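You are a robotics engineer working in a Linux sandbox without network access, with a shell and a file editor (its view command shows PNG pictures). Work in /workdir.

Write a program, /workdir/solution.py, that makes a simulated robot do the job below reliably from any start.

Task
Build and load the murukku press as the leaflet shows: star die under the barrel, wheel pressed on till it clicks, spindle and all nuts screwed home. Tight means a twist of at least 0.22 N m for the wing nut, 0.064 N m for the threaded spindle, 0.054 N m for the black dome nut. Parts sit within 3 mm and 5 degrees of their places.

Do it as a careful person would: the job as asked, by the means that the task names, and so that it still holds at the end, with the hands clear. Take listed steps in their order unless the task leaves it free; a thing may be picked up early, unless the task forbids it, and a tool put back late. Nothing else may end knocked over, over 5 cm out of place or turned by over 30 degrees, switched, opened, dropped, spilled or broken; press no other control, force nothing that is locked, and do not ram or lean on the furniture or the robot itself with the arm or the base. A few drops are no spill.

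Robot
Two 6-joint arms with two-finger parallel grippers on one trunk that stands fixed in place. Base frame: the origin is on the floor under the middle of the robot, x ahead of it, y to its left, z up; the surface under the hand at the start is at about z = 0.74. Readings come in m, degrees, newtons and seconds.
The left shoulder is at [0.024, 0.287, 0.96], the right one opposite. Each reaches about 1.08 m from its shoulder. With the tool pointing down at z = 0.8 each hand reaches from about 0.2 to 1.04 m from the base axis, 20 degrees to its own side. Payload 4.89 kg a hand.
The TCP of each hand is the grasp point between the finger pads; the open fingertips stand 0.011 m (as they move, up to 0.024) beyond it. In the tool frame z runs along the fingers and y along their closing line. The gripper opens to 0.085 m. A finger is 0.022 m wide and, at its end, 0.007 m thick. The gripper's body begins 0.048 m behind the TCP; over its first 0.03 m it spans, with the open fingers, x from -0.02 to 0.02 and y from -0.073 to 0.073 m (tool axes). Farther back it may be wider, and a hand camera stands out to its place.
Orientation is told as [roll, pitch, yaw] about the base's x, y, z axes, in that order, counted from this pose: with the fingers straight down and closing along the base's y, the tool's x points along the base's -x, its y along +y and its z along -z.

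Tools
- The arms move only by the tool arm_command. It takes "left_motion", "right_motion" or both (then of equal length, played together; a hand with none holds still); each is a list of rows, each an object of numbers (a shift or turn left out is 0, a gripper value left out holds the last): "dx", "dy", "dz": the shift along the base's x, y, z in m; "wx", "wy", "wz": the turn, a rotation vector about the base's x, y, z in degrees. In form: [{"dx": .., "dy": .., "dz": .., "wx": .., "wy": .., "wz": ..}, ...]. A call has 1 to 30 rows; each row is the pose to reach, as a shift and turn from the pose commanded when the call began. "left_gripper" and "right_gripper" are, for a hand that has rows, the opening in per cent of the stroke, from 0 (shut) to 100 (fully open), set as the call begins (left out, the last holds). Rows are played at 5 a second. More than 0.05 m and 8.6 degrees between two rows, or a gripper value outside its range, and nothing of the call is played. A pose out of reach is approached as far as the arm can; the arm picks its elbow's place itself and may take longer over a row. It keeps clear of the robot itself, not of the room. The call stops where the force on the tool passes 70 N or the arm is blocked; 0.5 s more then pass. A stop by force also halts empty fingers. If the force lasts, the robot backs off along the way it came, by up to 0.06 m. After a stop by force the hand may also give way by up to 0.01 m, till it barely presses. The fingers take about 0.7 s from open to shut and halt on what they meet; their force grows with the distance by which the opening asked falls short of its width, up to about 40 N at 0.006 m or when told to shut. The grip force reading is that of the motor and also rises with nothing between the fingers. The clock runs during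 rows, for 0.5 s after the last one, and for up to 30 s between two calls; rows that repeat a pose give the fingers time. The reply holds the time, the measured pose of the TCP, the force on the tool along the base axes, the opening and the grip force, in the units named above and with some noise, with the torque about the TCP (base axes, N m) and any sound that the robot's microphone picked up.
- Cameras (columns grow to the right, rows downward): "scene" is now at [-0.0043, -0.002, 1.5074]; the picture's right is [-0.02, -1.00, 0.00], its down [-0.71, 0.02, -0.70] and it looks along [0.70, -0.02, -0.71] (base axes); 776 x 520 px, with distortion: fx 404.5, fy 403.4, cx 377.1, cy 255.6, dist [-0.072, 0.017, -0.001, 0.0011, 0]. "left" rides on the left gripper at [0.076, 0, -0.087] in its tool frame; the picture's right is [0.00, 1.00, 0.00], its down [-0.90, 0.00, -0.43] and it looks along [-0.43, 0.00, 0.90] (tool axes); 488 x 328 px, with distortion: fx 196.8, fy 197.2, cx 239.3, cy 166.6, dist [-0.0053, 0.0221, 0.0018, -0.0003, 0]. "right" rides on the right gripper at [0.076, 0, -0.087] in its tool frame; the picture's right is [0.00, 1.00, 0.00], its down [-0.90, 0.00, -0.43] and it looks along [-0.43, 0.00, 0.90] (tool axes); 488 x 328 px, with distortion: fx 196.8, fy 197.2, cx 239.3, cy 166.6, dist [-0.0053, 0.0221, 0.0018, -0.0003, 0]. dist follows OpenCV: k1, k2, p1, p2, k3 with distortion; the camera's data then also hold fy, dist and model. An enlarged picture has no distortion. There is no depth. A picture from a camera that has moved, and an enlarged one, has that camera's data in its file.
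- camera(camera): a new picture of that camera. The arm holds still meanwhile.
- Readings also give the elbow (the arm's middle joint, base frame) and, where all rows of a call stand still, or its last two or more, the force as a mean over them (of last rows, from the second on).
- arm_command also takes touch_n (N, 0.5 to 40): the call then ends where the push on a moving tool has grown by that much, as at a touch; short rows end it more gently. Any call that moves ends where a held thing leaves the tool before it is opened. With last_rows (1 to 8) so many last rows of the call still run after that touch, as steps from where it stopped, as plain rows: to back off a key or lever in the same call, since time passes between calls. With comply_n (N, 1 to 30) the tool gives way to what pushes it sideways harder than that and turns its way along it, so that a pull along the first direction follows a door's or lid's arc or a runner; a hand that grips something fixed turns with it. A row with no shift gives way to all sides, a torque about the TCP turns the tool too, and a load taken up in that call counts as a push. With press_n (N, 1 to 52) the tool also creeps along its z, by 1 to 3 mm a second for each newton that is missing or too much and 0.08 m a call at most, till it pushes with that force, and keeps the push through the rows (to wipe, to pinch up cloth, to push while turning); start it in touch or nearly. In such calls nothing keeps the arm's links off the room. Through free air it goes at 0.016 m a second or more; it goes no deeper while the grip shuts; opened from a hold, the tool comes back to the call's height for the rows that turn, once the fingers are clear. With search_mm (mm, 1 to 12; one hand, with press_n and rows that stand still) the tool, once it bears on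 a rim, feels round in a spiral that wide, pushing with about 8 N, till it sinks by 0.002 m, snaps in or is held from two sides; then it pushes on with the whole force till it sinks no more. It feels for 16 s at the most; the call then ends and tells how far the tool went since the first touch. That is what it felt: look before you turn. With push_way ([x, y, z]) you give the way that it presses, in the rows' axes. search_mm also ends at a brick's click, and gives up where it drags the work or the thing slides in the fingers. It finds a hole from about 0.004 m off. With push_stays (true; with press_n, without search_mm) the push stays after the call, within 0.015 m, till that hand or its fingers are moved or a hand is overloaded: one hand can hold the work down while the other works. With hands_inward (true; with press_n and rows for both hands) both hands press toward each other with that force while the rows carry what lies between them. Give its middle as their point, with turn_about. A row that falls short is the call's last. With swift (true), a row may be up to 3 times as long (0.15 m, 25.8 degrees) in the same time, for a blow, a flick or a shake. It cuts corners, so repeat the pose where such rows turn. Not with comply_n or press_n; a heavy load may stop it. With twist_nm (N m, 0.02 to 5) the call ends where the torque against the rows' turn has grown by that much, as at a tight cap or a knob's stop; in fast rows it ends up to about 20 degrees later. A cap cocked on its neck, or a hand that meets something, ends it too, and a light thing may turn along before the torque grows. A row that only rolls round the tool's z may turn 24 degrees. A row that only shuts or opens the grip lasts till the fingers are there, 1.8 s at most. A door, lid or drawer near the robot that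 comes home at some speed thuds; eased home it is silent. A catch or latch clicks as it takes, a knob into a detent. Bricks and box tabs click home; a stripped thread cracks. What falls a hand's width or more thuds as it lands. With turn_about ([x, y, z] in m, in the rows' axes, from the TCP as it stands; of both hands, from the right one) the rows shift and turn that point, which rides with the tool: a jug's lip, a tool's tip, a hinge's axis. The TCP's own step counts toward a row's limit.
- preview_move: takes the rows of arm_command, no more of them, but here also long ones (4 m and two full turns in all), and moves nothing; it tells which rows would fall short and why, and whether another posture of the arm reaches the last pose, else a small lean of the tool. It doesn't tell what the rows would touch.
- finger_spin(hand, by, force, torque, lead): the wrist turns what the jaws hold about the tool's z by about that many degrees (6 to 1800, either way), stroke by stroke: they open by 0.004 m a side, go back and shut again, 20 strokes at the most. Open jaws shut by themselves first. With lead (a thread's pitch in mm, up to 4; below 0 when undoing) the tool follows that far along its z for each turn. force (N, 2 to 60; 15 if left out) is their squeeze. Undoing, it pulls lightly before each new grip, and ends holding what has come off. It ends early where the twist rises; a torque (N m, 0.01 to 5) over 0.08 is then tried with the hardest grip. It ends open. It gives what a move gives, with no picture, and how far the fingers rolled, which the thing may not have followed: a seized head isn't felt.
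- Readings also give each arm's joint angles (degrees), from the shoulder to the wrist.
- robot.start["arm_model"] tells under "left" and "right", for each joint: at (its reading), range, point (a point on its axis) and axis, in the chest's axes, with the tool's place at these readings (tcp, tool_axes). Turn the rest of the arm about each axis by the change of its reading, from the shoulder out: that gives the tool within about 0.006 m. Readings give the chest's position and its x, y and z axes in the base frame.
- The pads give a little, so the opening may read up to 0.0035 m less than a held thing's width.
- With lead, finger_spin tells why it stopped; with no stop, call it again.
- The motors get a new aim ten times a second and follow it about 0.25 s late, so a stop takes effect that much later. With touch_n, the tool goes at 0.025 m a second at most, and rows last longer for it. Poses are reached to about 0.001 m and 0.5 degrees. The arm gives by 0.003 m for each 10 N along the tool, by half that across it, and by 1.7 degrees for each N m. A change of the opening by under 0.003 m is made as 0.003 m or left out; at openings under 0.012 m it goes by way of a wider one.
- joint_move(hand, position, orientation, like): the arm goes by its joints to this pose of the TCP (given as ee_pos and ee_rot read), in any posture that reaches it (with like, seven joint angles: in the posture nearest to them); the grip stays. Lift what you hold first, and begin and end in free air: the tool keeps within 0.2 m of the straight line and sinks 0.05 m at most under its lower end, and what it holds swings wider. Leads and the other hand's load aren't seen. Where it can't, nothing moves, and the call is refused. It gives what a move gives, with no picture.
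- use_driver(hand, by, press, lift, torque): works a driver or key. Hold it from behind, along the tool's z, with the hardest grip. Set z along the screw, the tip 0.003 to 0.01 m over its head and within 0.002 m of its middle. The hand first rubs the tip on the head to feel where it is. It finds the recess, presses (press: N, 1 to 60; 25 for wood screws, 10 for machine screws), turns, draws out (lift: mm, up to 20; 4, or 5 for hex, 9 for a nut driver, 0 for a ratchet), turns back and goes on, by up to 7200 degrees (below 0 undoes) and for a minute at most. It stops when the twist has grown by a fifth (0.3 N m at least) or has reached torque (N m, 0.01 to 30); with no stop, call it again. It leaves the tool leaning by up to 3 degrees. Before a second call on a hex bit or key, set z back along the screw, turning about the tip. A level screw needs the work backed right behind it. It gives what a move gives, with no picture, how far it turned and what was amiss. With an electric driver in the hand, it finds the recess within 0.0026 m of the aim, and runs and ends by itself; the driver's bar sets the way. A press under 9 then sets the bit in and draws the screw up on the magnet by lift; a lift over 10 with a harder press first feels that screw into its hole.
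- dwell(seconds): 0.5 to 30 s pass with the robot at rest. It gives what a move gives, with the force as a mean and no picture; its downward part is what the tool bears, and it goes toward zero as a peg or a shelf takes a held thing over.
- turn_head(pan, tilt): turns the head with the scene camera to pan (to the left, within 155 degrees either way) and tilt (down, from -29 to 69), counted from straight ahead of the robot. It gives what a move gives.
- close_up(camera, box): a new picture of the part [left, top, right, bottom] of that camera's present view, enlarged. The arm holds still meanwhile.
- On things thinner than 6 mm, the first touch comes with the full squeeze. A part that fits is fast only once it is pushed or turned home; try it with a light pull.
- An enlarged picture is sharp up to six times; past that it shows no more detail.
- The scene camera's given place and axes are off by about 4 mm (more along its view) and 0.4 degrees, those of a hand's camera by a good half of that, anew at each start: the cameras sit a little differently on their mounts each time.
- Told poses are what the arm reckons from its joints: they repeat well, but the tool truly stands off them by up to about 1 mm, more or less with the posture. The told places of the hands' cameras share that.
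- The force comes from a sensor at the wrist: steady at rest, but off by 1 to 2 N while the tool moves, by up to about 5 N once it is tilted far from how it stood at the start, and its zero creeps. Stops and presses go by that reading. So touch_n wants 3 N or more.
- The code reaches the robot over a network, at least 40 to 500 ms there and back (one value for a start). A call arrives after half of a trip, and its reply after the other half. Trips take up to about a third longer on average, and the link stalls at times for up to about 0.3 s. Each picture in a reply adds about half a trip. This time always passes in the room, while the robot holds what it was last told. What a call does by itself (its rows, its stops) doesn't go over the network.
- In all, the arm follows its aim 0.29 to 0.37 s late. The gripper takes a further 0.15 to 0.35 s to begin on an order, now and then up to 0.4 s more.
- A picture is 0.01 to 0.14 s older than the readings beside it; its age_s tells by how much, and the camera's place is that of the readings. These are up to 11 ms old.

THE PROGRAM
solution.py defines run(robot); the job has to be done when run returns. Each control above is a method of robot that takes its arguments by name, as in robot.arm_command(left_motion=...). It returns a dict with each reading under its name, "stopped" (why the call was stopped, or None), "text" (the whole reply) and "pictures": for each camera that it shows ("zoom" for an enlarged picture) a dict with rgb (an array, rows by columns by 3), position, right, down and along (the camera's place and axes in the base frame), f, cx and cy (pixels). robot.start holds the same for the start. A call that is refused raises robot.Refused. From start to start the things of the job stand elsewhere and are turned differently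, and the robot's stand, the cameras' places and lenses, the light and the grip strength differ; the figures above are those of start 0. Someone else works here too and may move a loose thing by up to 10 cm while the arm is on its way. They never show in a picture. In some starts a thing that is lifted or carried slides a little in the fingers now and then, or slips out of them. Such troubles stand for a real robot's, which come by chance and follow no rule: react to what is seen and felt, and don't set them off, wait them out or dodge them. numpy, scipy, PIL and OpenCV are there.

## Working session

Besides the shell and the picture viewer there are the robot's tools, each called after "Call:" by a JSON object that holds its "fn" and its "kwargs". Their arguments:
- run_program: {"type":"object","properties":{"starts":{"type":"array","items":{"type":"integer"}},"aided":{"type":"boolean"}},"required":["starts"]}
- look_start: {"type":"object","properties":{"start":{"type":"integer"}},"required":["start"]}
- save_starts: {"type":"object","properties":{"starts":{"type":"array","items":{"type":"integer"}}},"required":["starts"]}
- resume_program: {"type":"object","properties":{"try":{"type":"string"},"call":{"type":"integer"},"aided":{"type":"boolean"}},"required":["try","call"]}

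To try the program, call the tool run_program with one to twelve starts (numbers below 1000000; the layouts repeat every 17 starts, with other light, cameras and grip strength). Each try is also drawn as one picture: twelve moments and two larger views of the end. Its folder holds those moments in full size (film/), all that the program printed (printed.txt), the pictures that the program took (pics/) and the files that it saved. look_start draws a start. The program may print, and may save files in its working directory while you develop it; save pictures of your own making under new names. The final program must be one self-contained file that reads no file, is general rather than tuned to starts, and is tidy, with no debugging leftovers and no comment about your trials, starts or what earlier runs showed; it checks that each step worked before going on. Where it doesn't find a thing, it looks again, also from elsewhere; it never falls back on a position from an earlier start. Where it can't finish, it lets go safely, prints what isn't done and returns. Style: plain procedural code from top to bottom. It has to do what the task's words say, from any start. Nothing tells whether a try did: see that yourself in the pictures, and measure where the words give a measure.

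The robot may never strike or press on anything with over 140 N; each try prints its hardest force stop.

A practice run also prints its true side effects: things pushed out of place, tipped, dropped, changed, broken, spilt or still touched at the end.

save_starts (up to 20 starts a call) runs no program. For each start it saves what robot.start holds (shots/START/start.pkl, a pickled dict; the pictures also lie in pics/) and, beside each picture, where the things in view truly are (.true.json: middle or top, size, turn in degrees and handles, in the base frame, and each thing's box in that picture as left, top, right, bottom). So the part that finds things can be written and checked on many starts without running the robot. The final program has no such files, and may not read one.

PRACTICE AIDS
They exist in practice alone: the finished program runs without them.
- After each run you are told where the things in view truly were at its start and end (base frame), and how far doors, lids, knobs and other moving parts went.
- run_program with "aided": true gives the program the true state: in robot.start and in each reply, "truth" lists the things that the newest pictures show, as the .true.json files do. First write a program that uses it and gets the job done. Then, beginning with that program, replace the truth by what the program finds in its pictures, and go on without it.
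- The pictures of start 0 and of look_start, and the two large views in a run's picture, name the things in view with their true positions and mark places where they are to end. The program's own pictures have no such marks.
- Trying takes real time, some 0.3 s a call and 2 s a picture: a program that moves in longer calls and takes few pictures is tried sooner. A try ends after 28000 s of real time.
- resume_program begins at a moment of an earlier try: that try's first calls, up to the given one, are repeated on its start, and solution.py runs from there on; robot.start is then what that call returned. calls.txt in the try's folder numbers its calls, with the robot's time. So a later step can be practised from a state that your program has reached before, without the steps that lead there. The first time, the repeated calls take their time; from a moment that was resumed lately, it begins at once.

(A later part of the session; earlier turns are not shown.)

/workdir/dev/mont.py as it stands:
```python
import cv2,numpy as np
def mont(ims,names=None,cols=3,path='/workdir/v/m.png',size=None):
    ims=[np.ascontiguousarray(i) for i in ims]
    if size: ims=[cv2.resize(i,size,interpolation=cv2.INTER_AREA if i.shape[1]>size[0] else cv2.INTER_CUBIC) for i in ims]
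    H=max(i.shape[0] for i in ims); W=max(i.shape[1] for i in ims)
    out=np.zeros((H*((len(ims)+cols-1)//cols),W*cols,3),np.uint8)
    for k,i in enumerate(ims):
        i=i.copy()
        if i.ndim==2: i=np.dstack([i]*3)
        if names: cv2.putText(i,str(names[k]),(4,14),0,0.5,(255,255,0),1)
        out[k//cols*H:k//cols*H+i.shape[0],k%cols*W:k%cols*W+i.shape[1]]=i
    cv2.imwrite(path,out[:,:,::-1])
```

```bash
cd /workdir; for r in 21 30 31; do echo "#### $r"; grep -E '=====|FAILED|TROUBLE|press |setdown' runs/043_start$r/log.txt | cut -c1-230; done
```

```text
#### 21
[40|63s] ===== catch pan
[48|121s] setdown plan dough right 0.00 [-129.1   47.4   42.6] tilt 179.9 dir 125 yaw -150 -> [-200.   225.    42.4] tilt 180.0 dir -69 yaw -150 part [-200.  225.    0.] tilt 0.0 dir 111 yaw 0
[93|221s] ===== steel die
[114|267s] ===== steel die
[121|288s] TROUBLE the steel die isn't where it was 
[159|405s] ===== star die
[179|446s] ===== barrel
[199|490s] ===== dough
[229|544s] ===== piston
[233|549s] setdown plan piston left 2.98 [128.2  16.4  40.2] tilt 142.7 dir -63 yaw 147 -> [-136.2   26.2   44.2] tilt 130.0 dir -45 yaw 135 part [-125.   15.   -0.] tilt 0.0 dir 111 yaw 0
[264|624s] ===== sleeve
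[286|681s] ===== sleeve
[307|725s] ===== bridge
[330|776s] ===== washer
[354|827s] ===== washer
[375|861s] ===== wing nut
[379|866s] setdown plan wing nut left 4.59 [-167.1  -36.2   26.2] tilt 140.8 dir -137 yaw -137 -> [-202.3  -60.    24.8] tilt 130.0 dir -0 yaw 180 part [-185.  -60.    0.] tilt 0.0 dir 111 yaw 90
[453|1061s] ===== wing nut
[457|1070s] setdown plan wing nut left 4.50 [-196.3   64.5   26.1] tilt 145.0 dir -62 yaw 118 -> [-150.2  -36.4   26.4] tilt 145.1 dir -40 yaw 140 part [-132.5  -51.4    8.4] tilt 89.9 dir 140 yaw -130
[471|1113s] setdown plan wing nut left 4.54 [-151.2  -36.1   25.6] tilt 144.5 dir -39 yaw 140 -> [-150.2  -36.4   26.4] tilt 145.1 dir -40 yaw 140 part [-132.5  -51.4    8.4] tilt 89.9 dir 140 yaw -130
[485|1152s] setdown plan wing nut left 4.53 [-151.3  -36.3   25.7] tilt 144.7 dir -39 yaw 140 -> [-150.2  -36.4   26.4] tilt 145.1 dir -40 yaw 140 part [-132.5  -51.4    8.4] tilt 89.9 dir 140 yaw -130
[499|1192s] setdown plan wing nut left 4.53 [-150.4  -36.8   25.6] tilt 144.5 dir -39 yaw 140 -> [-150.2  -36.4   26.4] tilt 145.1 dir -40 yaw 140 part [-132.5  -51.4    8.4] tilt 89.9 dir 140 yaw -130
[513|1231s] setdown plan wing nut left 4.49 [-151.3  -35.5   26. ] tilt 144.5 dir -40 yaw 140 -> [-150.2  -36.4   26.4] tilt 145.1 dir -40 yaw 140 part [-132.5  -51.4    8.4] tilt 89.9 dir 140 yaw -130
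[527|1270s] setdown plan wing nut left 4.53 [-150.9  -36.5   25.6] tilt 144.5 dir -40 yaw 140 -> [-150.2  -36.4   26.4] tilt 145.1 dir -40 yaw 140 part [-132.5  -51.4    8.4] tilt 89.9 dir 140 yaw -130
[537|1306s] TROUBLE there is no way to take the wing nut 
[541|1310s] setdown plan wing nut left 4.53 [-151.1  -36.3   25.6] tilt 144.5 dir -40 yaw 140 -> [-150.2  -36.4   26.4] tilt 145.1 dir -40 yaw 140 part [-132.5  -51.4    8.4] tilt 89.9 dir 140 yaw -130
[555|1350s] setdown plan wing nut left 4.56 [-150.6  -36.5   25.4] tilt 144.5 dir -40 yaw 140 -> [-150.2  -36.4   26.4] tilt 145.1 dir -40 yaw 140 part [-132.5  -51.4    8.4] tilt 89.9 dir 140 yaw -130
[569|1386s] setdown plan wing nut left 4.48 [-151.1  -35.8   26. ] tilt 144.5 dir -40 yaw 139 -> [-150.2  -36.4   26.4] tilt 145.1 dir -40 yaw 140 part [-132.5  -51.4    8.4] tilt 89.9 dir 140 yaw -130
[583|1427s] setdown plan wing nut left 4.48 [-150.6  -36.1   26. ] tilt 144.5 dir -40 yaw 140 -> [-150.2  -36.4   26.4] tilt 145.1 dir -40 yaw 140 part [-132.5  -51.4    8.4] tilt 89.9 dir 140 yaw -130
[597|1469s] setdown plan wing nut left 4.47 [-150.6  -37.    26.1] tilt 144.4 dir -39 yaw 140 -> [-150.2  -36.4   26.4] tilt 145.1 dir -40 yaw 140 part [-132.5  -51.4    8.4] tilt 89.9 dir 140 yaw -130
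[611|1511s] setdown plan wing nut left 4.53 [-150.3  -36.8   25.6] tilt 144.4 dir -40 yaw 140 -> [-150.2  -36.4   26.4] tilt 145.1 dir -40 yaw 140 part [-132.5  -51.4    8.4] tilt 89.9 dir 140 yaw -130
[621|1545s] TROUBLE there is no way to take the wing nut 
[625|1549s] setdown plan wing nut left 4.49 [-151.5  -36.3   25.9] tilt 144.4 dir -40 yaw 140 -> [-150.2  -36.4   26.4] tilt 145.1 dir -40 yaw 140 part [-132.5  -51.4    8.4] tilt 89.9 dir 140 yaw -130
[639|1591s] setdown plan wing nut left 4.54 [-150.5  -36.7   25.6] tilt 144.5 dir -39 yaw 140 -> [-150.2  -36.4   26.4] tilt 145.1 dir -40 yaw 140 part [-132.5  -51.4    8.4] tilt 89.9 dir 140 yaw -130
[653|1629s] setdown plan wing nut left 4.59 [-149.9  -37.3   25.9] tilt 149.5 dir -39 yaw 140 -> [-149.   -37.5   27. ] tilt 150.1 dir -40 yaw 140 part [-132.5  -51.4    8.4] tilt 89.9 dir 140 yaw -130
[667|1662s] setdown plan wing nut left 4.49 [-151.5  -35.4   26. ] tilt 144.8 dir -40 yaw 139 -> [-150.2  -36.4   26.4] tilt 145.1 dir -40 yaw 140 part [-132.5  -51.4    8.4] tilt 89.9 dir 140 yaw -130
[681|1697s] setdown plan wing nut left 4.48 [-150.3  -36.6   25.9] tilt 144.3 dir -40 yaw 140 -> [-150.2  -36.4   26.4] tilt 145.1 dir -40 yaw 140 part [-132.5  -51.4    8.4] tilt 89.9 dir 140 yaw -130
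[695|1732s] setdown plan wing nut left 4.53 [-150.7  -36.    25.6] tilt 144.5 dir -40 yaw 139 -> [-150.2  -36.4   26.4] tilt 145.1 dir -40 yaw 140 part [-132.5  -51.4    8.4] tilt 89.9 dir 140 yaw -130
[705|1762s] TROUBLE there is no way to take the wing nut 
[709|1767s] setdown plan wing nut left 4.48 [-150.9  -35.5   26.1] tilt 144.7 dir -40 yaw 140 -> [-150.2  -36.4   26.4] tilt 145.1 dir -40 yaw 140 part [-132.5  -51.4    8.4] tilt 89.9 dir 140 yaw -130
[723|1804s] setdown plan wing nut left 4.53 [-150.   -36.5   25.6] tilt 144.4 dir -40 yaw 140 -> [-150.2  -36.4   26.4] tilt 145.1 dir -40 yaw 140 part [-132.5  -51.4    8.4] tilt 89.9 dir 140 yaw -130
[737|1842s] setdown plan wing nut left 4.50 [-151.   -35.3   25.9] tilt 144.6 dir -40 yaw 140 -> [-150.2  -36.4   26.4] tilt 145.1 dir -40 yaw 140 part [-132.5  -51.4    8.4] tilt 89.9 dir 140 yaw -130
[751|1882s] setdown plan wing nut left 4.49 [-151.4  -36.    26. ] tilt 144.8 dir -40 yaw 139 -> [-150.2  -36.4   26.4] tilt 145.1 dir -40 yaw 140 part [-132.5  -51.4    8.4] tilt 89.9 dir 140 yaw -130
[765|1924s] setdown plan wing nut left 4.53 [-151.2  -36.2   25.6] tilt 144.5 dir -40 yaw 139 -> [-150.2  -36.4   26.4] tilt 145.1 dir -40 yaw 140 part [-132.5  -51.4    8.4] tilt 89.9 dir 140 yaw -130
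[779|1963s] setdown plan wing nut left 4.55 [-150.5  -36.    25.5] tilt 144.9 dir -40 yaw 140 -> [-150.2  -36.4   26.4] tilt 145.1 dir -40 yaw 140 part [-132.5  -51.4    8.4] tilt 89.9 dir 140 yaw -130
[789|1996s] TROUBLE there is no way to take the wing nut 
[793|2001s] setdown plan wing nut left 4.55 [-151.4  -35.7   25.5] tilt 144.6 dir -40 yaw 140 -> [-150.2  -36.4   26.4] tilt 145.1 dir -40 yaw 140 part [-132.5  -51.4    8.4] tilt 89.9 dir 140 yaw -130
[807|2039s] setdown plan wing nut left 4.53 [-150.7  -35.4   25.6] tilt 144.7 dir -40 yaw 139 -> [-150.2  -36.4   26.4] tilt 145.1 dir -40 yaw 140 part [-132.5  -51.4    8.4] tilt 89.9 dir 140 yaw -130
[821|2078s] setdown plan wing nut left 4.52 [-151.6  -35.9   25.7] tilt 144.6 dir -40 yaw 140 -> [-150.2  -36.4   26.4] tilt 145.1 dir -40 yaw 140 part [-132.5  -51.4    8.4] tilt 89.9 dir 140 yaw -130
[835|2118s] setdown plan wing nut left 4.53 [-151.2  -35.8   25.6] tilt 144.6 dir -39 yaw 140 -> [-150.2  -36.4   26.4] tilt 145.1 dir -40 yaw 140 part [-132.5  -51.4    8.4] tilt 89.9 dir 140 yaw -130
[849|2157s] setdown plan wing nut left 4.48 [-151.4  -36.    26.1] tilt 144.5 dir -40 yaw 140 -> [-150.2  -36.4   26.4] tilt 145.1 dir -40 yaw 140 part [-132.5  -51.4    8.4] tilt 89.9 dir 140 yaw -130
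[863|2199s] setdown plan wing nut left 4.45 [-150.9  -36.5   26.3] tilt 144.5 dir -40 yaw 140 -> [-150.2  -36.4   26.4] tilt 145.1 dir -40 yaw 140 part [-132.5  -51.4    8.4] tilt 89.9 dir 140 yaw -130
[873|2237s] TROUBLE there is no way to take the wing nut 
[877|2241s] setdown plan wing nut left 4.54 [-149.9  -37.1   25.5] tilt 144.4 dir -40 yaw 140 -> [-150.2  -36.4   26.4] tilt 145.1 dir -40 yaw 140 part [-132.5  -51.4    8.4] tilt 89.9 dir 140 yaw -130
[891|2281s] setdown plan wing nut left 4.48 [-151.3  -36.6   26. ] tilt 144.3 dir -39 yaw 141 -> [-150.2  -36.4   26.4] tilt 145.1 dir -40 yaw 140 part [-132.5  -51.4    8.4] tilt 89.9 dir 140 yaw -130
[905|2323s] setdown plan wing nut left 4.46 [-149.9  -37.2   26.3] tilt 145.5 dir -40 yaw 140 -> [-150.2  -36.4   26.4] tilt 145.1 dir -40 yaw 140 part [-132.5  -51.4    8.4] tilt 89.9 dir 140 yaw -130
[919|2364s] setdown plan wing nut left 4.50 [-150.6  -36.8   25.8] tilt 144.5 dir -40 yaw 140 -> [-150.2  -36.4   26.4] tilt 145.1 dir -40 yaw 140 part [-132.5  -51.4    8.4] tilt 89.9 dir 140 yaw -130
[933|2405s] setdown plan wing nut left 4.45 [-151.3  -36.4   26.3] tilt 144.7 dir -39 yaw 140 -> [-150.2  -36.4   26.4] tilt 145.1 dir -40 yaw 140 part [-132.5  -51.4    8.4] tilt 89.9 dir 140 yaw -130
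[947|2447s] setdown plan wing nut left 4.45 [-150.   -36.9   26.2] tilt 144.4 dir -39 yaw 140 -> [-150.2  -36.4   26.4] tilt 145.1 dir -40 yaw 140 part [-132.5  -51.4    8.4] tilt 89.9 dir 140 yaw -130
[957|2478s] TROUBLE there is no way to take the wing nut 
[961|2483s] setdown plan wing nut left 4.54 [-150.6  -36.3   25.6] tilt 144.6 dir -40 yaw 140 -> [-150.2  -36.4   26.4] tilt 145.1 dir -40 yaw 140 part [-132.5  -51.4    8.4] tilt 89.9 dir 140 yaw -130
[975|2521s] setdown plan wing nut left 4.54 [-151.4  -36.4   25.6] tilt 144.5 dir -39 yaw 140 -> [-150.2  -36.4   26.4] tilt 145.1 dir -40 yaw 140 part [-132.5  -51.4    8.4] tilt 89.9 dir 140 yaw -130
[989|2560s] setdown plan wing nut left 4.50 [-150.8  -35.7   25.9] tilt 144.5 dir -40 yaw 139 -> [-150.2  -36.4   26.4] tilt 145.1 dir -40 yaw 140 part [-132.5  -51.4    8.4] tilt 89.9 dir 140 yaw -130
[1003|2600s] setdown plan wing nut left 4.53 [-151.2  -36.7   25.7] tilt 144.5 dir -40 yaw 140 -> [-150.2  -36.4   26.4] tilt 145.1 dir -40 yaw 140 part [-132.5  -51.4    8.4] tilt 89.9 dir 140 yaw -130
[1017|2640s] setdown plan wing nut left 4.52 [-151.   -35.7   25.8] tilt 144.6 dir -40 yaw 139 -> [-150.2  -36.4   26.4] tilt 145.1 dir -40 yaw 140 part [-132.5  -51.4    8.4] tilt 89.9 dir 140 yaw -130
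[1031|2681s] setdown plan wing nut left 4.55 [-150.5  -36.4   25.6] tilt 144.9 dir -39 yaw 140 -> [-150.2  -36.4   26.4] tilt 145.1 dir -40 yaw 140 part [-132.5  -51.4    8.4] tilt 89.9 dir 140 yaw -130
[1041|2716s] TROUBLE there is no way to take the wing nut 
#### 30
[40|62s] ===== catch pan
[48|113s] setdown plan piston left 0.00 [-139.6   42.1   51.4] tilt 180.0 dir -56 yaw 165 -> [-125.   105.    51.6] tilt 180.0 dir 31 yaw 165 part [-125.  105.    0.] tilt 0.0 dir -149 yaw -0
[82|188s] ===== steel die
[103|234s] ===== steel die
[124|289s] ===== star die
[145|340s] ===== barrel
[166|390s] ===== dough
[197|441s] ===== piston
[218|477s] ===== sleeve
[241|541s] ===== sleeve
[263|592s] ===== bridge
[285|643s] ===== washer
[309|701s] ===== washer
[331|743s] ===== wing nut
[335|750s] setdown plan wing nut right 4.82 [-232.3 -426.    15.7] tilt 170.8 dir -154 yaw -155 -> [-203.9  -11.8   27.8] tilt 170.0 dir -40 yaw -40 part [-192.5  -21.3    8.3] tilt 90.0 dir 140 yaw -130
[349|792s] setdown plan wing nut left 4.12 [-214.    -4.    23.5] tilt 129.6 dir -40 yaw 141 -> [-186.7  157.3   27.6] tilt 140.0 dir 150 yaw 150 part [-200.  165.    0.] tilt 0.0 dir -149 yaw -120
[423|989s] ===== wing nut
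[428|999s] setdown plan wing nut left 4.52 [-162.9 -243.9   26.1] tilt 144.9 dir -94 yaw 85 -> [-180.3 -351.4   26.4] tilt 145.0 dir -40 yaw 140 part [-162.5 -366.3    8.4] tilt 90.0 dir 140 yaw -130
[444|1051s] setdown plan wing nut left 4.43 [-179.8 -351.7   26.5] tilt 144.2 dir -40 yaw 139 -> [-165.3 -351.4   26.4] tilt 145.0 dir -40 yaw 140 part [-147.5 -366.3    8.4] tilt 90.0 dir 140 yaw -130
[460|1100s] setdown plan wing nut left 4.44 [-163.7 -352.6   26.5] tilt 144.2 dir -40 yaw 140 -> [-150.3 -351.4   26.4] tilt 145.0 dir -40 yaw 140 part [-132.5 -366.3    8.4] tilt 90.0 dir 140 yaw -130
[476|1154s] setdown plan wing nut left 4.46 [-148.1 -352.4   26.3] tilt 144.4 dir -40 yaw 139 -> [-150.3 -351.4   26.4] tilt 145.0 dir -40 yaw 140 part [-132.5 -366.3    8.4] tilt 90.0 dir 140 yaw -130
[492|1207s] setdown plan wing nut left 4.45 [-148.8 -352.4   26.4] tilt 144.4 dir -39 yaw 140 -> [-150.3 -351.4   26.4] tilt 145.0 dir -40 yaw 140 part [-132.5 -366.3    8.4] tilt 90.0 dir 140 yaw -130
[508|1260s] setdown plan wing nut left 4.45 [-148.8 -352.8   26.4] tilt 144.3 dir -40 yaw 140 -> [-150.3 -351.4   26.4] tilt 145.0 dir -40 yaw 140 part [-132.5 -366.3    8.4] tilt 90.0 dir 140 yaw -130
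[519|1302s] TROUBLE there is no way to take the wing nut 
[524|1314s] setdown plan wing nut left 4.47 [-148.7 -352.    26.2] tilt 144.5 dir -40 yaw 139 -> [-150.3 -351.4   26.4] tilt 145.0 dir -40 yaw 140 part [-132.5 -366.3    8.4] tilt 90.0 dir 140 yaw -130
[540|1367s] setdown plan wing nut left 4.50 [-149.3 -351.9   25.9] tilt 144.2 dir -40 yaw 139 -> [-150.3 -351.4   26.4] tilt 145.0 dir -40 yaw 140 part [-132.5 -366.3    8.4] tilt 90.0 dir 140 yaw -130
[556|1419s] setdown plan wing nut left 4.45 [-149.7 -352.1   26.3] tilt 144.3 dir -39 yaw 140 -> [-150.3 -351.4   26.4] tilt 145.0 dir -40 yaw 140 part [-132.5 -366.3    8.4] tilt 90.0 dir 140 yaw -130
[572|1471s] setdown plan wing nut left 4.48 [-148.9 -351.8   26.1] tilt 144.5 dir -40 yaw 139 -> [-150.3 -351.4   26.4] tilt 145.0 dir -40 yaw 140 part [-132.5 -366.3    8.4] tilt 90.0 dir 140 yaw -130
[588|1524s] setdown plan wing nut left 4.43 [-149.5 -352.3   26.5] tilt 144.2 dir -40 yaw 140 -> [-150.3 -351.4   26.4] tilt 145.0 dir -40 yaw 140 part [-132.5 -366.3    8.4] tilt 90.0 dir 140 yaw -130
[604|1578s] setdown plan wing nut left 4.48 [-149.2 -352.8   26.1] tilt 144.3 dir -40 yaw 140 -> [-150.3 -351.4   26.4] tilt 145.0 dir -40 yaw 140 part [-132.5 -366.3    8.4] tilt 90.0 dir 140 yaw -130
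[615|1620s] TROUBLE there is no way to take the wing nut 
[620|1631s] setdown plan wing nut left 4.48 [-150.1 -351.6   26.1] tilt 144.3 dir -40 yaw 140 -> [-150.3 -351.4   26.4] tilt 145.0 dir -40 yaw 140 part [-132.5 -366.3    8.4] tilt 90.0 dir 140 yaw -130
[636|1684s] setdown plan wing nut left 4.43 [-149.7 -351.3   26.5] tilt 144.4 dir -40 yaw 140 -> [-150.3 -351.4   26.4] tilt 145.0 dir -40 yaw 140 part [-132.5 -366.3    8.4] tilt 90.0 dir 140 yaw -130
[652|1736s] setdown plan wing nut left 4.54 [-147.5 -352.5   25.6] tilt 144.3 dir -40 yaw 139 -> [-150.3 -351.4   26.4] tilt 145.0 dir -40 yaw 140 part [-132.5 -366.3    8.4] tilt 90.0 dir 140 yaw -130
[668|1787s] setdown plan wing nut left 4.46 [-150.2 -351.1   26.3] tilt 144.2 dir -40 yaw 139 -> [-150.3 -351.4   26.4] tilt 145.0 dir -40 yaw 140 part [-132.5 -366.3    8.4] tilt 90.0 dir 140 yaw -130
[684|1839s] setdown plan wing nut left 4.48 [-149.  -352.8   26. ] tilt 144.3 dir -39 yaw 140 -> [-150.3 -351.4   26.4] tilt 145.0 dir -40 yaw 140 part [-132.5 -366.3    8.4] tilt 90.0 dir 140 yaw -130
[700|1891s] setdown plan wing nut left 4.42 [-148.8 -352.4   26.6] tilt 144.3 dir -40 yaw 139 -> [-150.3 -351.4   26.4] tilt 145.0 dir -40 yaw 140 part [-132.5 -366.3    8.4] tilt 90.0 dir 140 yaw -130
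[711|1932s] TROUBLE there is no way to take the wing nut 
[716|1944s] setdown plan wing nut left 4.48 [-149.2 -352.7   26.1] tilt 144.3 dir -40 yaw 140 -> [-150.3 -351.4   26.4] tilt 145.0 dir -40 yaw 140 part [-132.5 -366.3    8.4] tilt 90.0 dir 140 yaw -130
[732|1990s] setdown plan wing nut left 4.45 [-149.4 -351.9   26.4] tilt 144.3 dir -40 yaw 139 -> [-150.3 -351.4   26.4] tilt 145.0 dir -40 yaw 140 part [-132.5 -366.3    8.4] tilt 90.0 dir 140 yaw -130
[748|2037s] setdown plan wing nut left 4.55 [-148.3 -352.9   25.6] tilt 144.3 dir -40 yaw 139 -> [-150.3 -351.4   26.4] tilt 145.0 dir -40 yaw 140 part [-132.5 -366.3    8.4] tilt 90.0 dir 140 yaw -130
[764|2083s] setdown plan wing nut left 4.48 [-149.3 -351.2   26.2] tilt 144.3 dir -40 yaw 139 -> [-150.3 -351.4   26.4] tilt 145.0 dir -40 yaw 140 part [-132.5 -366.3    8.4] tilt 90.0 dir 140 yaw -130
[780|2132s] setdown plan wing nut left 4.47 [-149.3 -352.5   26.2] tilt 144.2 dir -40 yaw 140 -> [-150.3 -351.4   26.4] tilt 145.0 dir -40 yaw 140 part [-132.5 -366.3    8.4] tilt 90.0 dir 140 yaw -130
[796|2185s] setdown plan wing nut left 4.49 [-149.7 -351.8   26. ] tilt 144.1 dir -40 yaw 140 -> [-150.3 -351.4   26.4] tilt 145.0 dir -40 yaw 140 part [-132.5 -366.3    8.4] tilt 90.0 dir 140 yaw -130
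[807|2225s] TROUBLE there is no way to take the wing nut 
[812|2237s] setdown plan wing nut left 4.43 [-150.  -351.7   26.5] tilt 144.3 dir -39 yaw 140 -> [-150.3 -351.4   26.4] tilt 145.0 dir -40 yaw 140 part [-132.5 -366.3    8.4] tilt 90.0 dir 140 yaw -130
[828|2289s] setdown plan wing nut left 4.50 [-149.  -352.2   25.9] tilt 144.2 dir -40 yaw 140 -> [-150.3 -351.4   26.4] tilt 145.0 dir -40 yaw 140 part [-132.5 -366.3    8.4] tilt 90.0 dir 140 yaw -130
[844|2340s] setdown plan wing nut left 4.52 [-149.  -352.    25.7] tilt 144.2 dir -40 yaw 139 -> [-150.3 -351.4   26.4] tilt 145.0 dir -40 yaw 140 part [-132.5 -366.3    8.4] tilt 90.0 dir 140 yaw -130
[860|2391s] setdown plan wing nut left 4.50 [-150.7 -351.    25.9] tilt 144.3 dir -40 yaw 139 -> [-150.3 -351.4   26.4] tilt 145.0 dir -40 yaw 140 part [-132.5 -366.3    8.4] tilt 90.0 dir 140 yaw -130
[876|2442s] setdown plan wing nut left 4.52 [-149.6 -351.5   25.7] tilt 144.5 dir -40 yaw 140 -> [-150.3 -351.4   26.4] tilt 145.0 dir -40 yaw 140 part [-132.5 -366.3    8.4] tilt 90.0 dir 140 yaw -130
[892|2495s] setdown plan wing nut left 4.48 [-150.1 -351.9   26.1] tilt 144.2 dir -39 yaw 140 -> [-150.3 -351.4   26.4] tilt 145.0 dir -40 yaw 140 part [-132.5 -366.3    8.4] tilt 90.0 dir 140 yaw -130
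[903|2536s] TROUBLE there is no way to take the wing nut 
[908|2547s] setdown plan wing nut left 4.47 [-149.6 -351.4   26.2] tilt 144.3 dir -39 yaw 140 -> [-150.3 -351.4   26.4] tilt 145.0 dir -40 yaw 140 part [-132.5 -366.3    8.4] tilt 90.0 dir 140 yaw -130
[924|2600s] setdown plan wing nut left 4.48 [-148.9 -352.    26.1] tilt 144.2 dir -40 yaw 139 -> [-150.3 -351.4   26.4] tilt 145.0 dir -40 yaw 140 part [-132.5 -366.3    8.4] tilt 90.0 dir 140 yaw -130
[940|2653s] setdown plan wing nut left 4.52 [-149.9 -352.2   25.8] tilt 144.3 dir -39 yaw 140 -> [-150.3 -351.4   26.4] tilt 145.0 dir -40 yaw 140 part [-132.5 -366.3    8.4] tilt 90.0 dir 140 yaw -130
[956|2704s] setdown plan wing nut left 4.49 [-150.5 -351.    26. ] tilt 144.1 dir -40 yaw 140 -> [-150.3 -351.4   26.4] tilt 145.0 dir -40 yaw 140 part [-132.5 -366.3    8.4] tilt 90.0 dir 140 yaw -130
[972|2755s] setdown plan wing nut left 4.48 [-149.5 -351.9   26.1] tilt 144.3 dir -40 yaw 139 -> [-150.3 -351.4   26.4] tilt 145.0 dir -40 yaw 140 part [-132.5 -366.3    8.4] tilt 90.0 dir 140 yaw -130
[988|2807s] setdown plan wing nut left 4.43 [-149.6 -352.2   26.5] tilt 144.3 dir -40 yaw 139 -> [-150.3 -351.4   26.4] tilt 145.0 dir -40 yaw 140 part [-132.5 -366.3    8.4] tilt 90.0 dir 140 yaw -130
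[999|2848s] TROUBLE there is no way to take the wing nut 
[1004|2860s] setdown plan wing nut left 4.48 [-148.3 -353.5   26.1] tilt 144.2 dir -40 yaw 139 -> [-150.3 -351.4   26.4] tilt 145.0 dir -40 yaw 140 part [-132.5 -366.3    8.4] tilt 90.0 dir 140 yaw -130
[1020|2912s] setdown plan wing nut left 4.47 [-149.4 -351.5   26.1] tilt 144.3 dir -40 yaw 139 -> [-150.3 -351.4   26.4] tilt 145.0 dir -40 yaw 140 part [-132.5 -366.3    8.4] tilt 90.0 dir 140 yaw -130
[1036|2961s] setdown plan wing nut left 4.47 [-149.4 -352.1   26.1] tilt 144.5 dir -40 yaw 139 -> [-150.3 -351.4   26.4] tilt 145.0 dir -40 yaw 140 part [-132.5 -366.3    8.4] tilt 90.0 dir 140 yaw -130
[1052|3014s] setdown plan wing nut left 4.44 [-149.4 -352.3   26.4] tilt 144.5 dir -40 yaw 140 -> [-150.3 -351.4   26.4] tilt 145.0 dir -40 yaw 140 part [-132.5 -366.3    8.4] tilt 90.0 dir 140 yaw -130
[1068|3068s] setdown plan wing nut left 4.46 [-148.9 -352.3   26.3] tilt 144.3 dir -40 yaw 139 -> [-150.3 -351.4   26.4] tilt 145.0 dir -40 yaw 140 part [-132.5 -366.3    8.4] tilt 90.0 dir 140 yaw -130
[1084|3121s] setdown plan wing nut left 4.43 [-149.4 -352.4   26.5] tilt 144.2 dir -40 yaw 139 -> [-150.3 -351.4   26.4] tilt 145.0 dir -40 yaw 140 part [-132.5 -366.3    8.4] tilt 90.0 dir 140 yaw -130
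[1095|3164s] TROUBLE there is no way to take the wing nut 
#### 31
[40|57s] ===== catch pan
[65|142s] ===== steel die
[85|185s] ===== steel die
[105|224s] ===== star die
[127|279s] ===== barrel
[134|296s] TROUBLE the barrel isn't where it was 
[173|414s] ===== dough
[205|479s] ===== piston
[228|528s] ===== sleeve
[250|577s] ===== sleeve
[271|617s] ===== bridge
[296|674s] ===== washer
[317|707s] ===== washer
[338|741s] ===== wing nut
[342|745s] setdown plan wing nut right 4.77 [-91.3 -50.5  27.8] tilt 176.0 dir -154 yaw -154 -> [-130.5  199.7   27.8] tilt 175.1 dir -40 yaw -40 part [-117.5  188.6    8.7] tilt 89.9 dir 140 yaw -130
[358|785s] setdown plan wing nut left 4.20 [-138.8  207.6   23.1] tilt 124.6 dir -41 yaw -41 -> [-137.4  187.9   28.9] tilt 145.0 dir 30 yaw -150 part [-125.  195.   -0.] tilt 0.0 dir -49 yaw 120
[432|975s] ===== wing nut
[437|985s] setdown plan wing nut left 4.54 [-232.9  -34.6   25.7] tilt 144.3 dir -29 yaw 150 -> [-165.2 -126.4   26.5] tilt 145.1 dir -40 yaw 140 part [-147.5 -141.4    8.4] tilt 89.9 dir 140 yaw -130
[453|1037s] setdown plan wing nut left 4.45 [-167.  -125.2   26.3] tilt 144.2 dir -40 yaw 140 -> [-165.2 -126.4   26.5] tilt 145.1 dir -40 yaw 140 part [-147.5 -141.4    8.4] tilt 89.9 dir 140 yaw -130
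[469|1090s] setdown plan wing nut left 4.43 [-165.5 -127.    26.4] tilt 144.2 dir -39 yaw 141 -> [-165.2 -126.4   26.5] tilt 145.1 dir -40 yaw 140 part [-147.5 -141.4    8.4] tilt 89.9 dir 140 yaw -130
[485|1141s] setdown plan wing nut left 4.45 [-164.4 -127.2   26.3] tilt 144.1 dir -40 yaw 140 -> [-165.2 -126.4   26.5] tilt 145.1 dir -40 yaw 140 part [-147.5 -141.4    8.4] tilt 89.9 dir 140 yaw -130
[501|1191s] setdown plan wing nut left 4.62 [-162.3 -128.8   26.2] tilt 154.2 dir -40 yaw 140 -> [-162.7 -128.5   27.5] tilt 155.1 dir -40 yaw 140 part [-147.5 -141.4    8.4] tilt 89.9 dir 140 yaw -130
[517|1233s] setdown plan wing nut left 4.42 [-165.9 -124.6   26.5] tilt 144.3 dir -42 yaw 138 -> [-165.2 -126.4   26.5] tilt 145.1 dir -40 yaw 140 part [-147.5 -141.4    8.4] tilt 89.9 dir 140 yaw -130
[528|1272s] TROUBLE there is no way to take the wing nut 
[533|1283s] setdown plan wing nut left 4.41 [-165.3 -126.7   26.6] tilt 144.1 dir -40 yaw 140 -> [-165.2 -126.4   26.5] tilt 145.1 dir -40 yaw 140 part [-147.5 -141.4    8.4] tilt 89.9 dir 140 yaw -130
[549|1334s] setdown plan wing nut left 4.47 [-164.5 -126.6   26.1] tilt 144.3 dir -40 yaw 140 -> [-165.2 -126.4   26.5] tilt 145.1 dir -40 yaw 140 part [-147.5 -141.4    8.4] tilt 89.9 dir 140 yaw -130
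[565|1386s] setdown plan wing nut left 4.45 [-165.  -125.7   26.3] tilt 144.3 dir -40 yaw 140 -> [-165.2 -126.4   26.5] tilt 145.1 dir -40 yaw 140 part [-147.5 -141.4    8.4] tilt 89.9 dir 140 yaw -130
[581|1438s] setdown plan wing nut left 4.46 [-165.4 -125.4   26.2] tilt 144.2 dir -40 yaw 140 -> [-165.2 -126.4   26.5] tilt 145.1 dir -40 yaw 140 part [-147.5 -141.4    8.4] tilt 89.9 dir 140 yaw -130
[597|1490s] setdown plan wing nut left 4.48 [-165.5 -126.3   26. ] tilt 144.2 dir -40 yaw 141 -> [-165.2 -126.4   26.5] tilt 145.1 dir -40 yaw 140 part [-147.5 -141.4    8.4] tilt 89.9 dir 140 yaw -130
[613|1542s] setdown plan wing nut left 4.44 [-165.1 -125.9   26.4] tilt 144.3 dir -40 yaw 140 -> [-165.2 -126.4   26.5] tilt 145.1 dir -40 yaw 140 part [-147.5 -141.4    8.4] tilt 89.9 dir 140 yaw -130
[624|1580s] TROUBLE there is no way to take the wing nut 
[629|1591s] setdown plan wing nut left 4.47 [-164.9 -126.8   26.1] tilt 144.2 dir -40 yaw 140 -> [-165.2 -126.4   26.5] tilt 145.1 dir -40 yaw 140 part [-147.5 -141.4    8.4] tilt 89.9 dir 140 yaw -130
[645|1642s] setdown plan wing nut left 4.51 [-165.8 -126.    25.8] tilt 144.2 dir -40 yaw 140 -> [-165.2 -126.4   26.5] tilt 145.1 dir -40 yaw 140 part [-147.5 -141.4    8.4] tilt 89.9 dir 140 yaw -130
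[661|1692s] setdown plan wing nut left 4.46 [-165.6 -125.7   26.2] tilt 144.4 dir -40 yaw 140 -> [-165.2 -126.4   26.5] tilt 145.1 dir -40 yaw 140 part [-147.5 -141.4    8.4] tilt 89.9 dir 140 yaw -130
[677|1744s] setdown plan wing nut left 4.46 [-165.8 -126.3   26.2] tilt 144.2 dir -40 yaw 140 -> [-165.2 -126.4   26.5] tilt 145.1 dir -40 yaw 140 part [-147.5 -141.4    8.4] tilt 89.9 dir 140 yaw -130
[693|1789s] setdown plan wing nut left 4.40 [-165.4 -125.8   26.7] tilt 144.2 dir -41 yaw 140 -> [-165.2 -126.4   26.5] tilt 145.1 dir -40 yaw 140 part [-147.5 -141.4    8.4] tilt 89.9 dir 140 yaw -130
[709|1835s] setdown plan wing nut left 4.52 [-164.5 -126.8   25.7] tilt 144.2 dir -40 yaw 140 -> [-165.2 -126.4   26.5] tilt 145.1 dir -40 yaw 140 part [-147.5 -141.4    8.4] tilt 89.9 dir 140 yaw -130
[720|1869s] TROUBLE there is no way to take the wing nut 
[725|1880s] setdown plan wing nut left 4.52 [-165.7 -125.9   25.6] tilt 144.2 dir -40 yaw 140 -> [-165.2 -126.4   26.5] tilt 145.1 dir -40 yaw 140 part [-147.5 -141.4    8.4] tilt 89.9 dir 140 yaw -130
[741|1928s] setdown plan wing nut left 4.47 [-165.6 -125.7   26.2] tilt 144.2 dir -41 yaw 139 -> [-165.2 -126.4   26.5] tilt 145.1 dir -40 yaw 140 part [-147.5 -141.4    8.4] tilt 89.9 dir 140 yaw -130
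[757|1980s] setdown plan wing nut left 4.41 [-165.4 -125.7   26.6] tilt 144.2 dir -41 yaw 139 -> [-165.2 -126.4   26.5] tilt 145.1 dir -40 yaw 140 part [-147.5 -141.4    8.4] tilt 89.9 dir 140 yaw -130
[773|2032s] setdown plan wing nut left 4.45 [-164.9 -126.3   26.3] tilt 144.2 dir -40 yaw 140 -> [-165.2 -126.4   26.5] tilt 145.1 dir -40 yaw 140 part [-147.5 -141.4    8.4] tilt 89.9 dir 140 yaw -130
[789|2083s] setdown plan wing nut left 4.48 [-165.1 -126.    26. ] tilt 144.2 dir -40 yaw 139 -> [-165.2 -126.4   26.5] tilt 145.1 dir -40 yaw 140 part [-147.5 -141.4    8.4] tilt 89.9 dir 140 yaw -130
[805|2135s] setdown plan wing nut left 4.45 [-165.3 -125.9   26.2] tilt 144.2 dir -40 yaw 140 -> [-165.2 -126.4   26.5] tilt 145.1 dir -40 yaw 140 part [-147.5 -141.4    8.4] tilt 89.9 dir 140 yaw -130
[816|2176s] TROUBLE there is no way to take the wing nut 
[821|2186s] setdown plan wing nut left 4.40 [-165.2 -126.6   26.7] tilt 144.1 dir -40 yaw 140 -> [-165.2 -126.4   26.5] tilt 145.1 dir -40 yaw 140 part [-147.5 -141.4    8.4] tilt 89.9 dir 140 yaw -130
[837|2238s] setdown plan wing nut left 4.44 [-164.5 -126.7   26.3] tilt 144.2 dir -40 yaw 140 -> [-165.2 -126.4   26.5] tilt 145.1 dir -40 yaw 140 part [-147.5 -141.4    8.4] tilt 89.9 dir 140 yaw -130
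[853|2289s] setdown plan wing nut left 4.45 [-165.  -126.4   26.3] tilt 144.4 dir -39 yaw 141 -> [-165.2 -126.4   26.5] tilt 145.1 dir -40 yaw 140 part [-147.5 -141.4    8.4] tilt 89.9 dir 140 yaw -130
[869|2341s] setdown plan wing nut left 4.40 [-165.2 -126.2   26.7] tilt 144.3 dir -41 yaw 139 -> [-165.2 -126.4   26.5] tilt 145.1 dir -40 yaw 140 part [-147.5 -141.4    8.4] tilt 89.9 dir 140 yaw -130
[885|2393s] setdown plan wing nut left 4.54 [-164.5 -127.1   25.6] tilt 144.3 dir -40 yaw 140 -> [-165.2 -126.4   26.5] tilt 145.1 dir -40 yaw 140 part [-147.5 -141.4    8.4] tilt 89.9 dir 140 yaw -130
[901|2442s] setdown plan wing nut left 4.43 [-166.4 -125.5   26.5] tilt 144.3 dir -40 yaw 140 -> [-165.2 -126.4   26.5] tilt 145.1 dir -40 yaw 140 part [-147.5 -141.4    8.4] tilt 89.9 dir 140 yaw -130
[912|2481s] TROUBLE there is no way to take the wing nut 
[917|2491s] setdown plan wing nut left 4.43 [-164.8 -126.3   26.4] tilt 144.2 dir -41 yaw 139 -> [-165.2 -126.4   26.5] tilt 145.1 dir -40 yaw 140 part [-147.5 -141.4    8.4] tilt 89.9 dir 140 yaw -130
[933|2543s] setdown plan wing nut left 4.45 [-165.5 -126.2   26.3] tilt 144.2 dir -40 yaw 140 -> [-165.2 -126.4   26.5] tilt 145.1 dir -40 yaw 140 part [-147.5 -141.4    8.4] tilt 89.9 dir 140 yaw -130
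[949|2595s] setdown plan wing nut left 4.52 [-164.6 -126.2   25.8] tilt 144.3 dir -40 yaw 140 -> [-165.2 -126.4   26.5] tilt 145.1 dir -40 yaw 140 part [-147.5 -141.4    8.4] tilt 89.9 dir 140 yaw -130
[965|2644s] setdown plan wing nut left 4.45 [-166.1 -125.5   26.3] tilt 144.2 dir -40 yaw 140 -> [-165.2 -126.4   26.5] tilt 145.1 dir -40 yaw 140 part [-147.5 -141.4    8.4] tilt 89.9 dir 140 yaw -130
[981|2692s] setdown plan wing nut left 4.41 [-165.3 -126.6   26.6] tilt 144.5 dir -40 yaw 140 -> [-165.2 -126.4   26.5] tilt 145.1 dir -40 yaw 140 part [-147.5 -141.4    8.4] tilt 89.9 dir 140 yaw -130
[997|2744s] setdown plan wing nut left 4.47 [-165.1 -126.3   26.2] tilt 144.1 dir -40 yaw 140 -> [-165.2 -126.4   26.5] tilt 145.1 dir -40 yaw 140 part [-147.5 -141.4    8.4] tilt 89.9 dir 140 yaw -130
[1008|2786s] TROUBLE there is no way to take the wing nut 
[1013|2797s] setdown plan wing nut left 4.50 [-164.9 -126.4   25.9] tilt 144.3 dir -40 yaw 140 -> [-165.2 -126.4   26.5] tilt 145.1 dir -40 yaw 140 part [-147.5 -141.4    8.4] tilt 89.9 dir 140 yaw -130
[1029|2848s] setdown plan wing nut left 4.48 [-165.5 -125.9   26. ] tilt 144.2 dir -40 yaw 140 -> [-165.2 -126.4   26.5] tilt 145.1 dir -40 yaw 140 part [-147.5 -141.4    8.4] tilt 89.9 dir 140 yaw -130
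[1045|2900s] setdown plan wing nut left 4.43 [-165.4 -125.9   26.4] tilt 144.2 dir -40 yaw 140 -> [-165.2 -126.4   26.5] tilt 145.1 dir -40 yaw 140 part [-147.5 -141.4    8.4] tilt 89.9 dir 140 yaw -130
[1061|2953s] setdown plan wing nut left 4.47 [-165.1 -127.    26.1] tilt 144.4 dir -40 yaw 140 -> [-165.2 -126.4   26.5] tilt 145.1 dir -40 yaw 140 part [-147.5 -141.4    8.4] tilt 89.9 dir 140 yaw -130
[1077|3005s] setdown plan wing nut left 4.47 [-165.4 -125.7   26.1] tilt 144.2 dir -40 yaw 140 -> [-165.2 -126.4   26.5] tilt 145.1 dir -40 yaw 140 part [-147.5 -141.4    8.4] tilt 89.9 dir 140 yaw -130
[1093|3058s] setdown plan wing nut left 4.47 [-165.  -125.4   26.1] tilt 144.2 dir -41 yaw 139 -> [-165.2 -126.4   26.5] tilt 145.1 dir -40 yaw 140 part [-147.5 -141.4    8.4] tilt 89.9 dir 140 yaw -130
[1104|3098s] TROUBLE there is no way to take the wing nut 
```

```bash
cd /workdir && ls runs/043_start21/state_*wing* runs/043_start30/state_*wing* runs/043_start31/state_*wing*; cat dev/lib.py; head -c 2500 dev/plan.py; W=170 dev/lg 043_start21 | awk -F'[][|]' '$2>=453 && $2<=472' | grep -v fit_tumbled | head -30
```

```text
runs/043_start21/state_0453_wingnut.pkl
runs/043_start30/state_0423_wingnut.pkl
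runs/043_start31/state_0432_wingnut.pkl
import sys,glob,pickle,json,time
sys.path.insert(0,'/workdir/dev')
from mont import mont
for _f in sorted(glob.glob('/workdir/src/*.py')): exec(compile(open(_f).read(),_f,'exec'))
np.set_printoptions(precision=4,suppress=True,linewidth=170)
def draw(view,shape,pose,img=None,col=(0,255,0),spacing=5,k=1):
    if img is None:
        img=view['rgb'].copy()
        if k!=1: img=cv2.resize(img,None,fx=k,fy=k,interpolation=cv2.INTER_CUBIC)
    _,px,_=outline_in(view,shape,pose,spacing)
    for u,v in (px+0.5)*k-0.5: cv2.circle(img,(int(round(u*8)),int(round(v*8))),6,col,-1,cv2.LINE_AA,3)
    return img
def rect(view,T,x0,x1,y0,y1,res=0.1,grid=5):
    xs=np.arange(x0,x1,res); ys=np.arange(y1,y0,-res)
    P=np.stack(np.broadcast_arrays(xs[None,:],ys[:,None],0*xs[None,:]),-1)*MM
    im=sample(view['rgb'],project(view,apply(T,P))).copy()
    ov=im.copy()
    for x in range(int(np.ceil(x0/grid))*grid,int(x1),grid):
        u=int((x-x0)/res); cv2.line(ov,(u,0),(u,im.shape[0]),(0,255,255),1); cv2.putText(im,str(x),(u+1,im.shape[0]-3),0,0.35,(255,255,0),1); cv2.putText(ov,str(x),(u+1,im.shape[0]-3),0,0.35,(255,255,0),1)
    for y in range(int(np.ceil(y0/grid))*grid,int(y1),grid):
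        v=int((y1-y)/res); cv2.line(ov,(0,v),(im.shape[1],v),(0,255,255),1); cv2.putText(im,str(y),(1,v-2),0,0.35,(255,255,0),1); cv2.putText(ov,str(y),(1,v-2),0,0.35,(255,255,0),1)
    return cv2.addWeighted(im,0.7,ov,0.3,0)
from scipy.spatial import cKDTree
def measure(fn,p0,items,free=None,reaches=(5,4,3,2,2,2),spread=[2,2,2,2,2,5],damp=1.0):
    "items: list of [views,pose]; joint fit of dims and poses"
    p=dict(p0); free=free or list(p)
    for reach in reaches:
        S=fn(**p); V=[fn(**dict(p,**{k:p[k]+0.02})) for k in free]; n=len(free)
        A=np.eye(n)*damp; b=np.zeros(n); keep=[]
        for it in items:
            Ap=np.diag(np.r_[np.zeros(n),1/np.array(spread,float)**2]); bp=np.zeros(n+6)
            for v in it[0]:
                pts,px,nr=outline_in(v,S,it[1],4)
                if len(pts)<8: continue
                miss,clear=nearest_edges(v,px,nr,reach); J=[]
                for s in V:
                    q,qx,_=outline_in(v,s,it[1],4); dd,i=cKDTree(q).query(pts); j=np.sum((qx[i]-px)*nr,1)/0.02
                    j[dd>0.06*MM]=0; J.append(j)
                for e in np.eye(6): J.append(np.sum((project(v,apply(it[1]@nudge(0.01*e),pts))-px)*nr,1)/0.01)
                J=np.array(J).T; w=clear/(1+(miss/(0.5*reach))**2)**2/reach**2
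                Ap+=J.T@(J*w[:,None]); bp+=J.T@(w*miss)
            D=np.linalg.inv(Ap[n:,n:]); A+=Ap[:n,:n]-Ap[:n,n:]@D@Ap[n:,:n]; b+=bp[:n]-Ap[:n,n:]@D@bp[n:]; keep.append((D,Ap,bp))
        x=np.linalg.solve(A,b)
        for k,dx in zip(free,x): p[k]+=dx
        for it,(D,Ap,bp) in zip(items,keep): it[1]=it[1]@nudge(D@(bp[n:]-Ap[n:,:n]@x))
    print({k:round(float(v),2) for k,v in p.items()}); return p
DATA={0:'006_start0',**{s:f'007_start{s}' for s in (1,2,3,4,5,7,8,10)}}
def data(s): return pickle.load(open(f'/workdir/runs/{DATA[s]}/data.pkl','rb'))
def L(*a): print(*a)
def load(path):
    c=SimpleNamespace(**pickle.load(open(glob.glob('/workdir/runs/'+path)[0],'rb'))); note_fixtures(c); return c
def rel(c,T):
    R=inverse(c.base)@T
    return f"{(R[:3,3]*1000).round(1)} tilt {angle(R[:3,2],Z):.1f} dir {heading(R[:3,2]):.0f} yaw {heading(R[:3,0]):.0f}"
TN={'catch pan':'catch pan','brass star die':'star die','spare steel die':'steel die','brass barrel':'barrel','dough log':'dough','piston':'piston','green bridge bar':'bridge','pillar sleeve':'sleeve','thick washer':'washer','wing nut':'wing nut','threaded spindle':'spindle','red hand wheel':'wheel','black dome nut':'dome nut'}
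def truths(run):
    out=[]
    for n,T in pickle.load(open(f'/workdir/runs/{run}/truth.pkl','rb')).items():
        for t in (T['things'] if isinstance(T,dict) else T):
            if t['name'] in TN and not any(np.linalg.norm(np.array(t['centre'])-o[1])<0.004 for o in out): out.append((TN[t['name']],np.array(t['centre']),t))
    return out
def rec(run): return pickle.load(open(f'/workdir/runs/{run}/rec.pkl','rb'))
def reviews(vs): return [make_view({'rgb':v['rgb'],'f':v['f'],'cx':v['centre'][0],'cy':v['centre'][1],'position':v['eye'][:3,3],'right':v['eye'][:3,0],'down':v['eye'][:3,1],'along':v['eye'][:3,2]},blocks=v['blocks']) for v in vs]
NEW=(6,9,11,12,13,14,15,16)
def dset(s):
    d=pickle.load(open(f'/workdir/dev/set/{s}.pkl','rb')); c=SimpleNamespace(base=d['base'],leaflet=d['leaflet'],things=[],mistaken=[],failed=[],held=None); note_fixtures(c); return c,d
"offline planning check: plan.py [starts]"
exec(open('/workdir/dev/lib.py').read())
from multiprocessing import Pool
from unittest import mock
cv2.setNumThreads(1)
def rel(T): return ''
def L(*a): pass
def one(s):
    global find,pick,put,set_down,inspect,follow,tool_of
    c,d=dset(s); c.things=pickle.load(open(f'/workdir/dev/set/{s}_seen.pkl','rb')); out=[]; t0=time.time()
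    for t in c.things:
        vars(t).update(placed=False,lift=LIFT); p=settled(c,KINDS[t.name],t.pose); t.level=p is not None; t.pose=t.pose if p is None else p
        if t.name=='dome nut' and s==9: t.pose=moved_to(c.base,apply(c.base,[0.117,-0.273,-0.012]))
    c.aim=dict(PARKED); c.now={'left_width':STROKE,'right_width':STROKE}
    tool_of=lambda cell,hand: cell.aim[hand]
    def follow(cell,hand,poses,width=None,**k):
        cell.aim[hand]=poses[-1]
        if width is not None: cell.now[hand+'_width']=width
    def find(cell,name): return next(t for t in cell.things if t.name==name and not t.fitted)
    inspect=lambda *a: True
    def pick(cell,plan):
        tool=plan.thing.pose@plan.grasp; travel(cell,plan.hand,tool@shift(z=-BACK_OFF),plan.opening)
        cell.held=plan; cell.aim[plan.hand]=shift(z=plan.thing.lift)@tool; cell.now[plan.hand+'_width']=plan.width
    def set_down(cell): put(cell)
    def put(cell,final=False):
        plan=cell.held; th=plan.place.thread
        if th: plan.goal=plan.goal@turn(Z,free_turn(plan,1))
        travel(cell,plan.hand,shift(*plan.place.way_in[0])@plan.goal@plan.grasp)
        tilt=lambda T: f'{angle(T[:3,2],-Z):.0f}'
        txt=f"{'' if final else '>'}{plan.thing.name[:5]}:{plan.hand[0]}{plan.cost:.1f}/{tilt(plan.thing.pose@plan.grasp)}-{tilt(plan.goal@plan.grasp)}"
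        note_place(plan); plan.thing.level=True
        if th:
            txt+=f' sp{free_turn(plan,-1)}'; plan.thing.lift=0
            if not th.winged:
                p=plan_move(cell,plan.thing,[seat(plan.goal,[0],way_in=[(0,0,0)],thread=th,back_off=SHORT_BACK_OFF)])
                if p: p.goal=p.goal@turn(Z,free_turn(p,1))
                txt+=f' anew {p.hand[0]}{angle(p.grasp[:3,2],-Z):.0f} sp{free_turn(p,-1)}' if p else ' NOANEW'
            plan.thing.pose=shift(z=-th.length)@plan.goal
        if not final or plan.cost>1.6 or th and (not th.winged or free_turn(plan,-1)<300) or plan.thing.name=='wheel': out.append(txt)
        cell.held=None; cell.aim[plan.hand]=plan.goal@plan.grasp@shift(z=-plan.place.back_off)
    for name in STEPS:
        for k in range(2):
[453|1061s] ===== wing nut
[457|1070s] locate inspect wing nut [-185.2 44. 8.1] tilt 90.0 dir 118 yaw -152 share 0.74 moved 12.3mm 90.1deg 3.5s
[457|1070s] setdown plan wing nut left 4.50 [-196.3 64.5 26.1] tilt 145.0 dir -62 yaw 118 -> [-150.2 -36.4 26.4] tilt 145.1 dir -40 yaw 140 part [-132.5 -51.4 8.4] tilt 8
[459|1093s] locate pick wing nut [-184.4 43. 8.1] tilt 90.0 dir 118 yaw -152 share 0.69 moved 1.3mm 0.1deg 0.2s
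[460|1093s] > arm l 12 {'touch_n': 5} [-195.7 63. 25.5] [ -0.2 -35.2 -61.3] F [-0.8 0.8 -0.3] T [-0.06 -0.12 0.08] w 50.4 0.1 
[461|1096s] > arm l 1 {'gripper': 0.0} [-195.7 63. 25.4] [ -0.2 -35.2 -61.3] F [-1. 0.8 -0.4] T [-0.06 -0.14 0.09] w 36.4 32.0 
[465|1102s] > arm l 11 {'touch_n': 4} [-149.8 -36.9 25.4] [ 0. -35.2 -39.8] F [-1.4 0.6 1. ] T [-0.03 -0.23 0.08] w 36.4 31.7 
[466|1105s] > arm l 1 {'gripper': 50.356} [-149.9 -36.9 24.4] [ 0. -35.2 -39.8] F [-0.8 0.2 -0.3] T [ 0.03 -0.12 0.07] w 43.2 0.1 
[471|1113s] locate inspect wing nut [-133. -50.9 7.8] tilt 90.5 dir 141 yaw -129 share 0.72 moved 11.9mm 90.6deg 3.3s
[471|1113s] setdown plan wing nut left 4.54 [-151.2 -36.1 25.6] tilt 144.5 dir -39 yaw 140 -> [-150.2 -36.4 26.4] tilt 145.1 dir -40 yaw 140 part [-132.5 -51.4 8.4] tilt 
```

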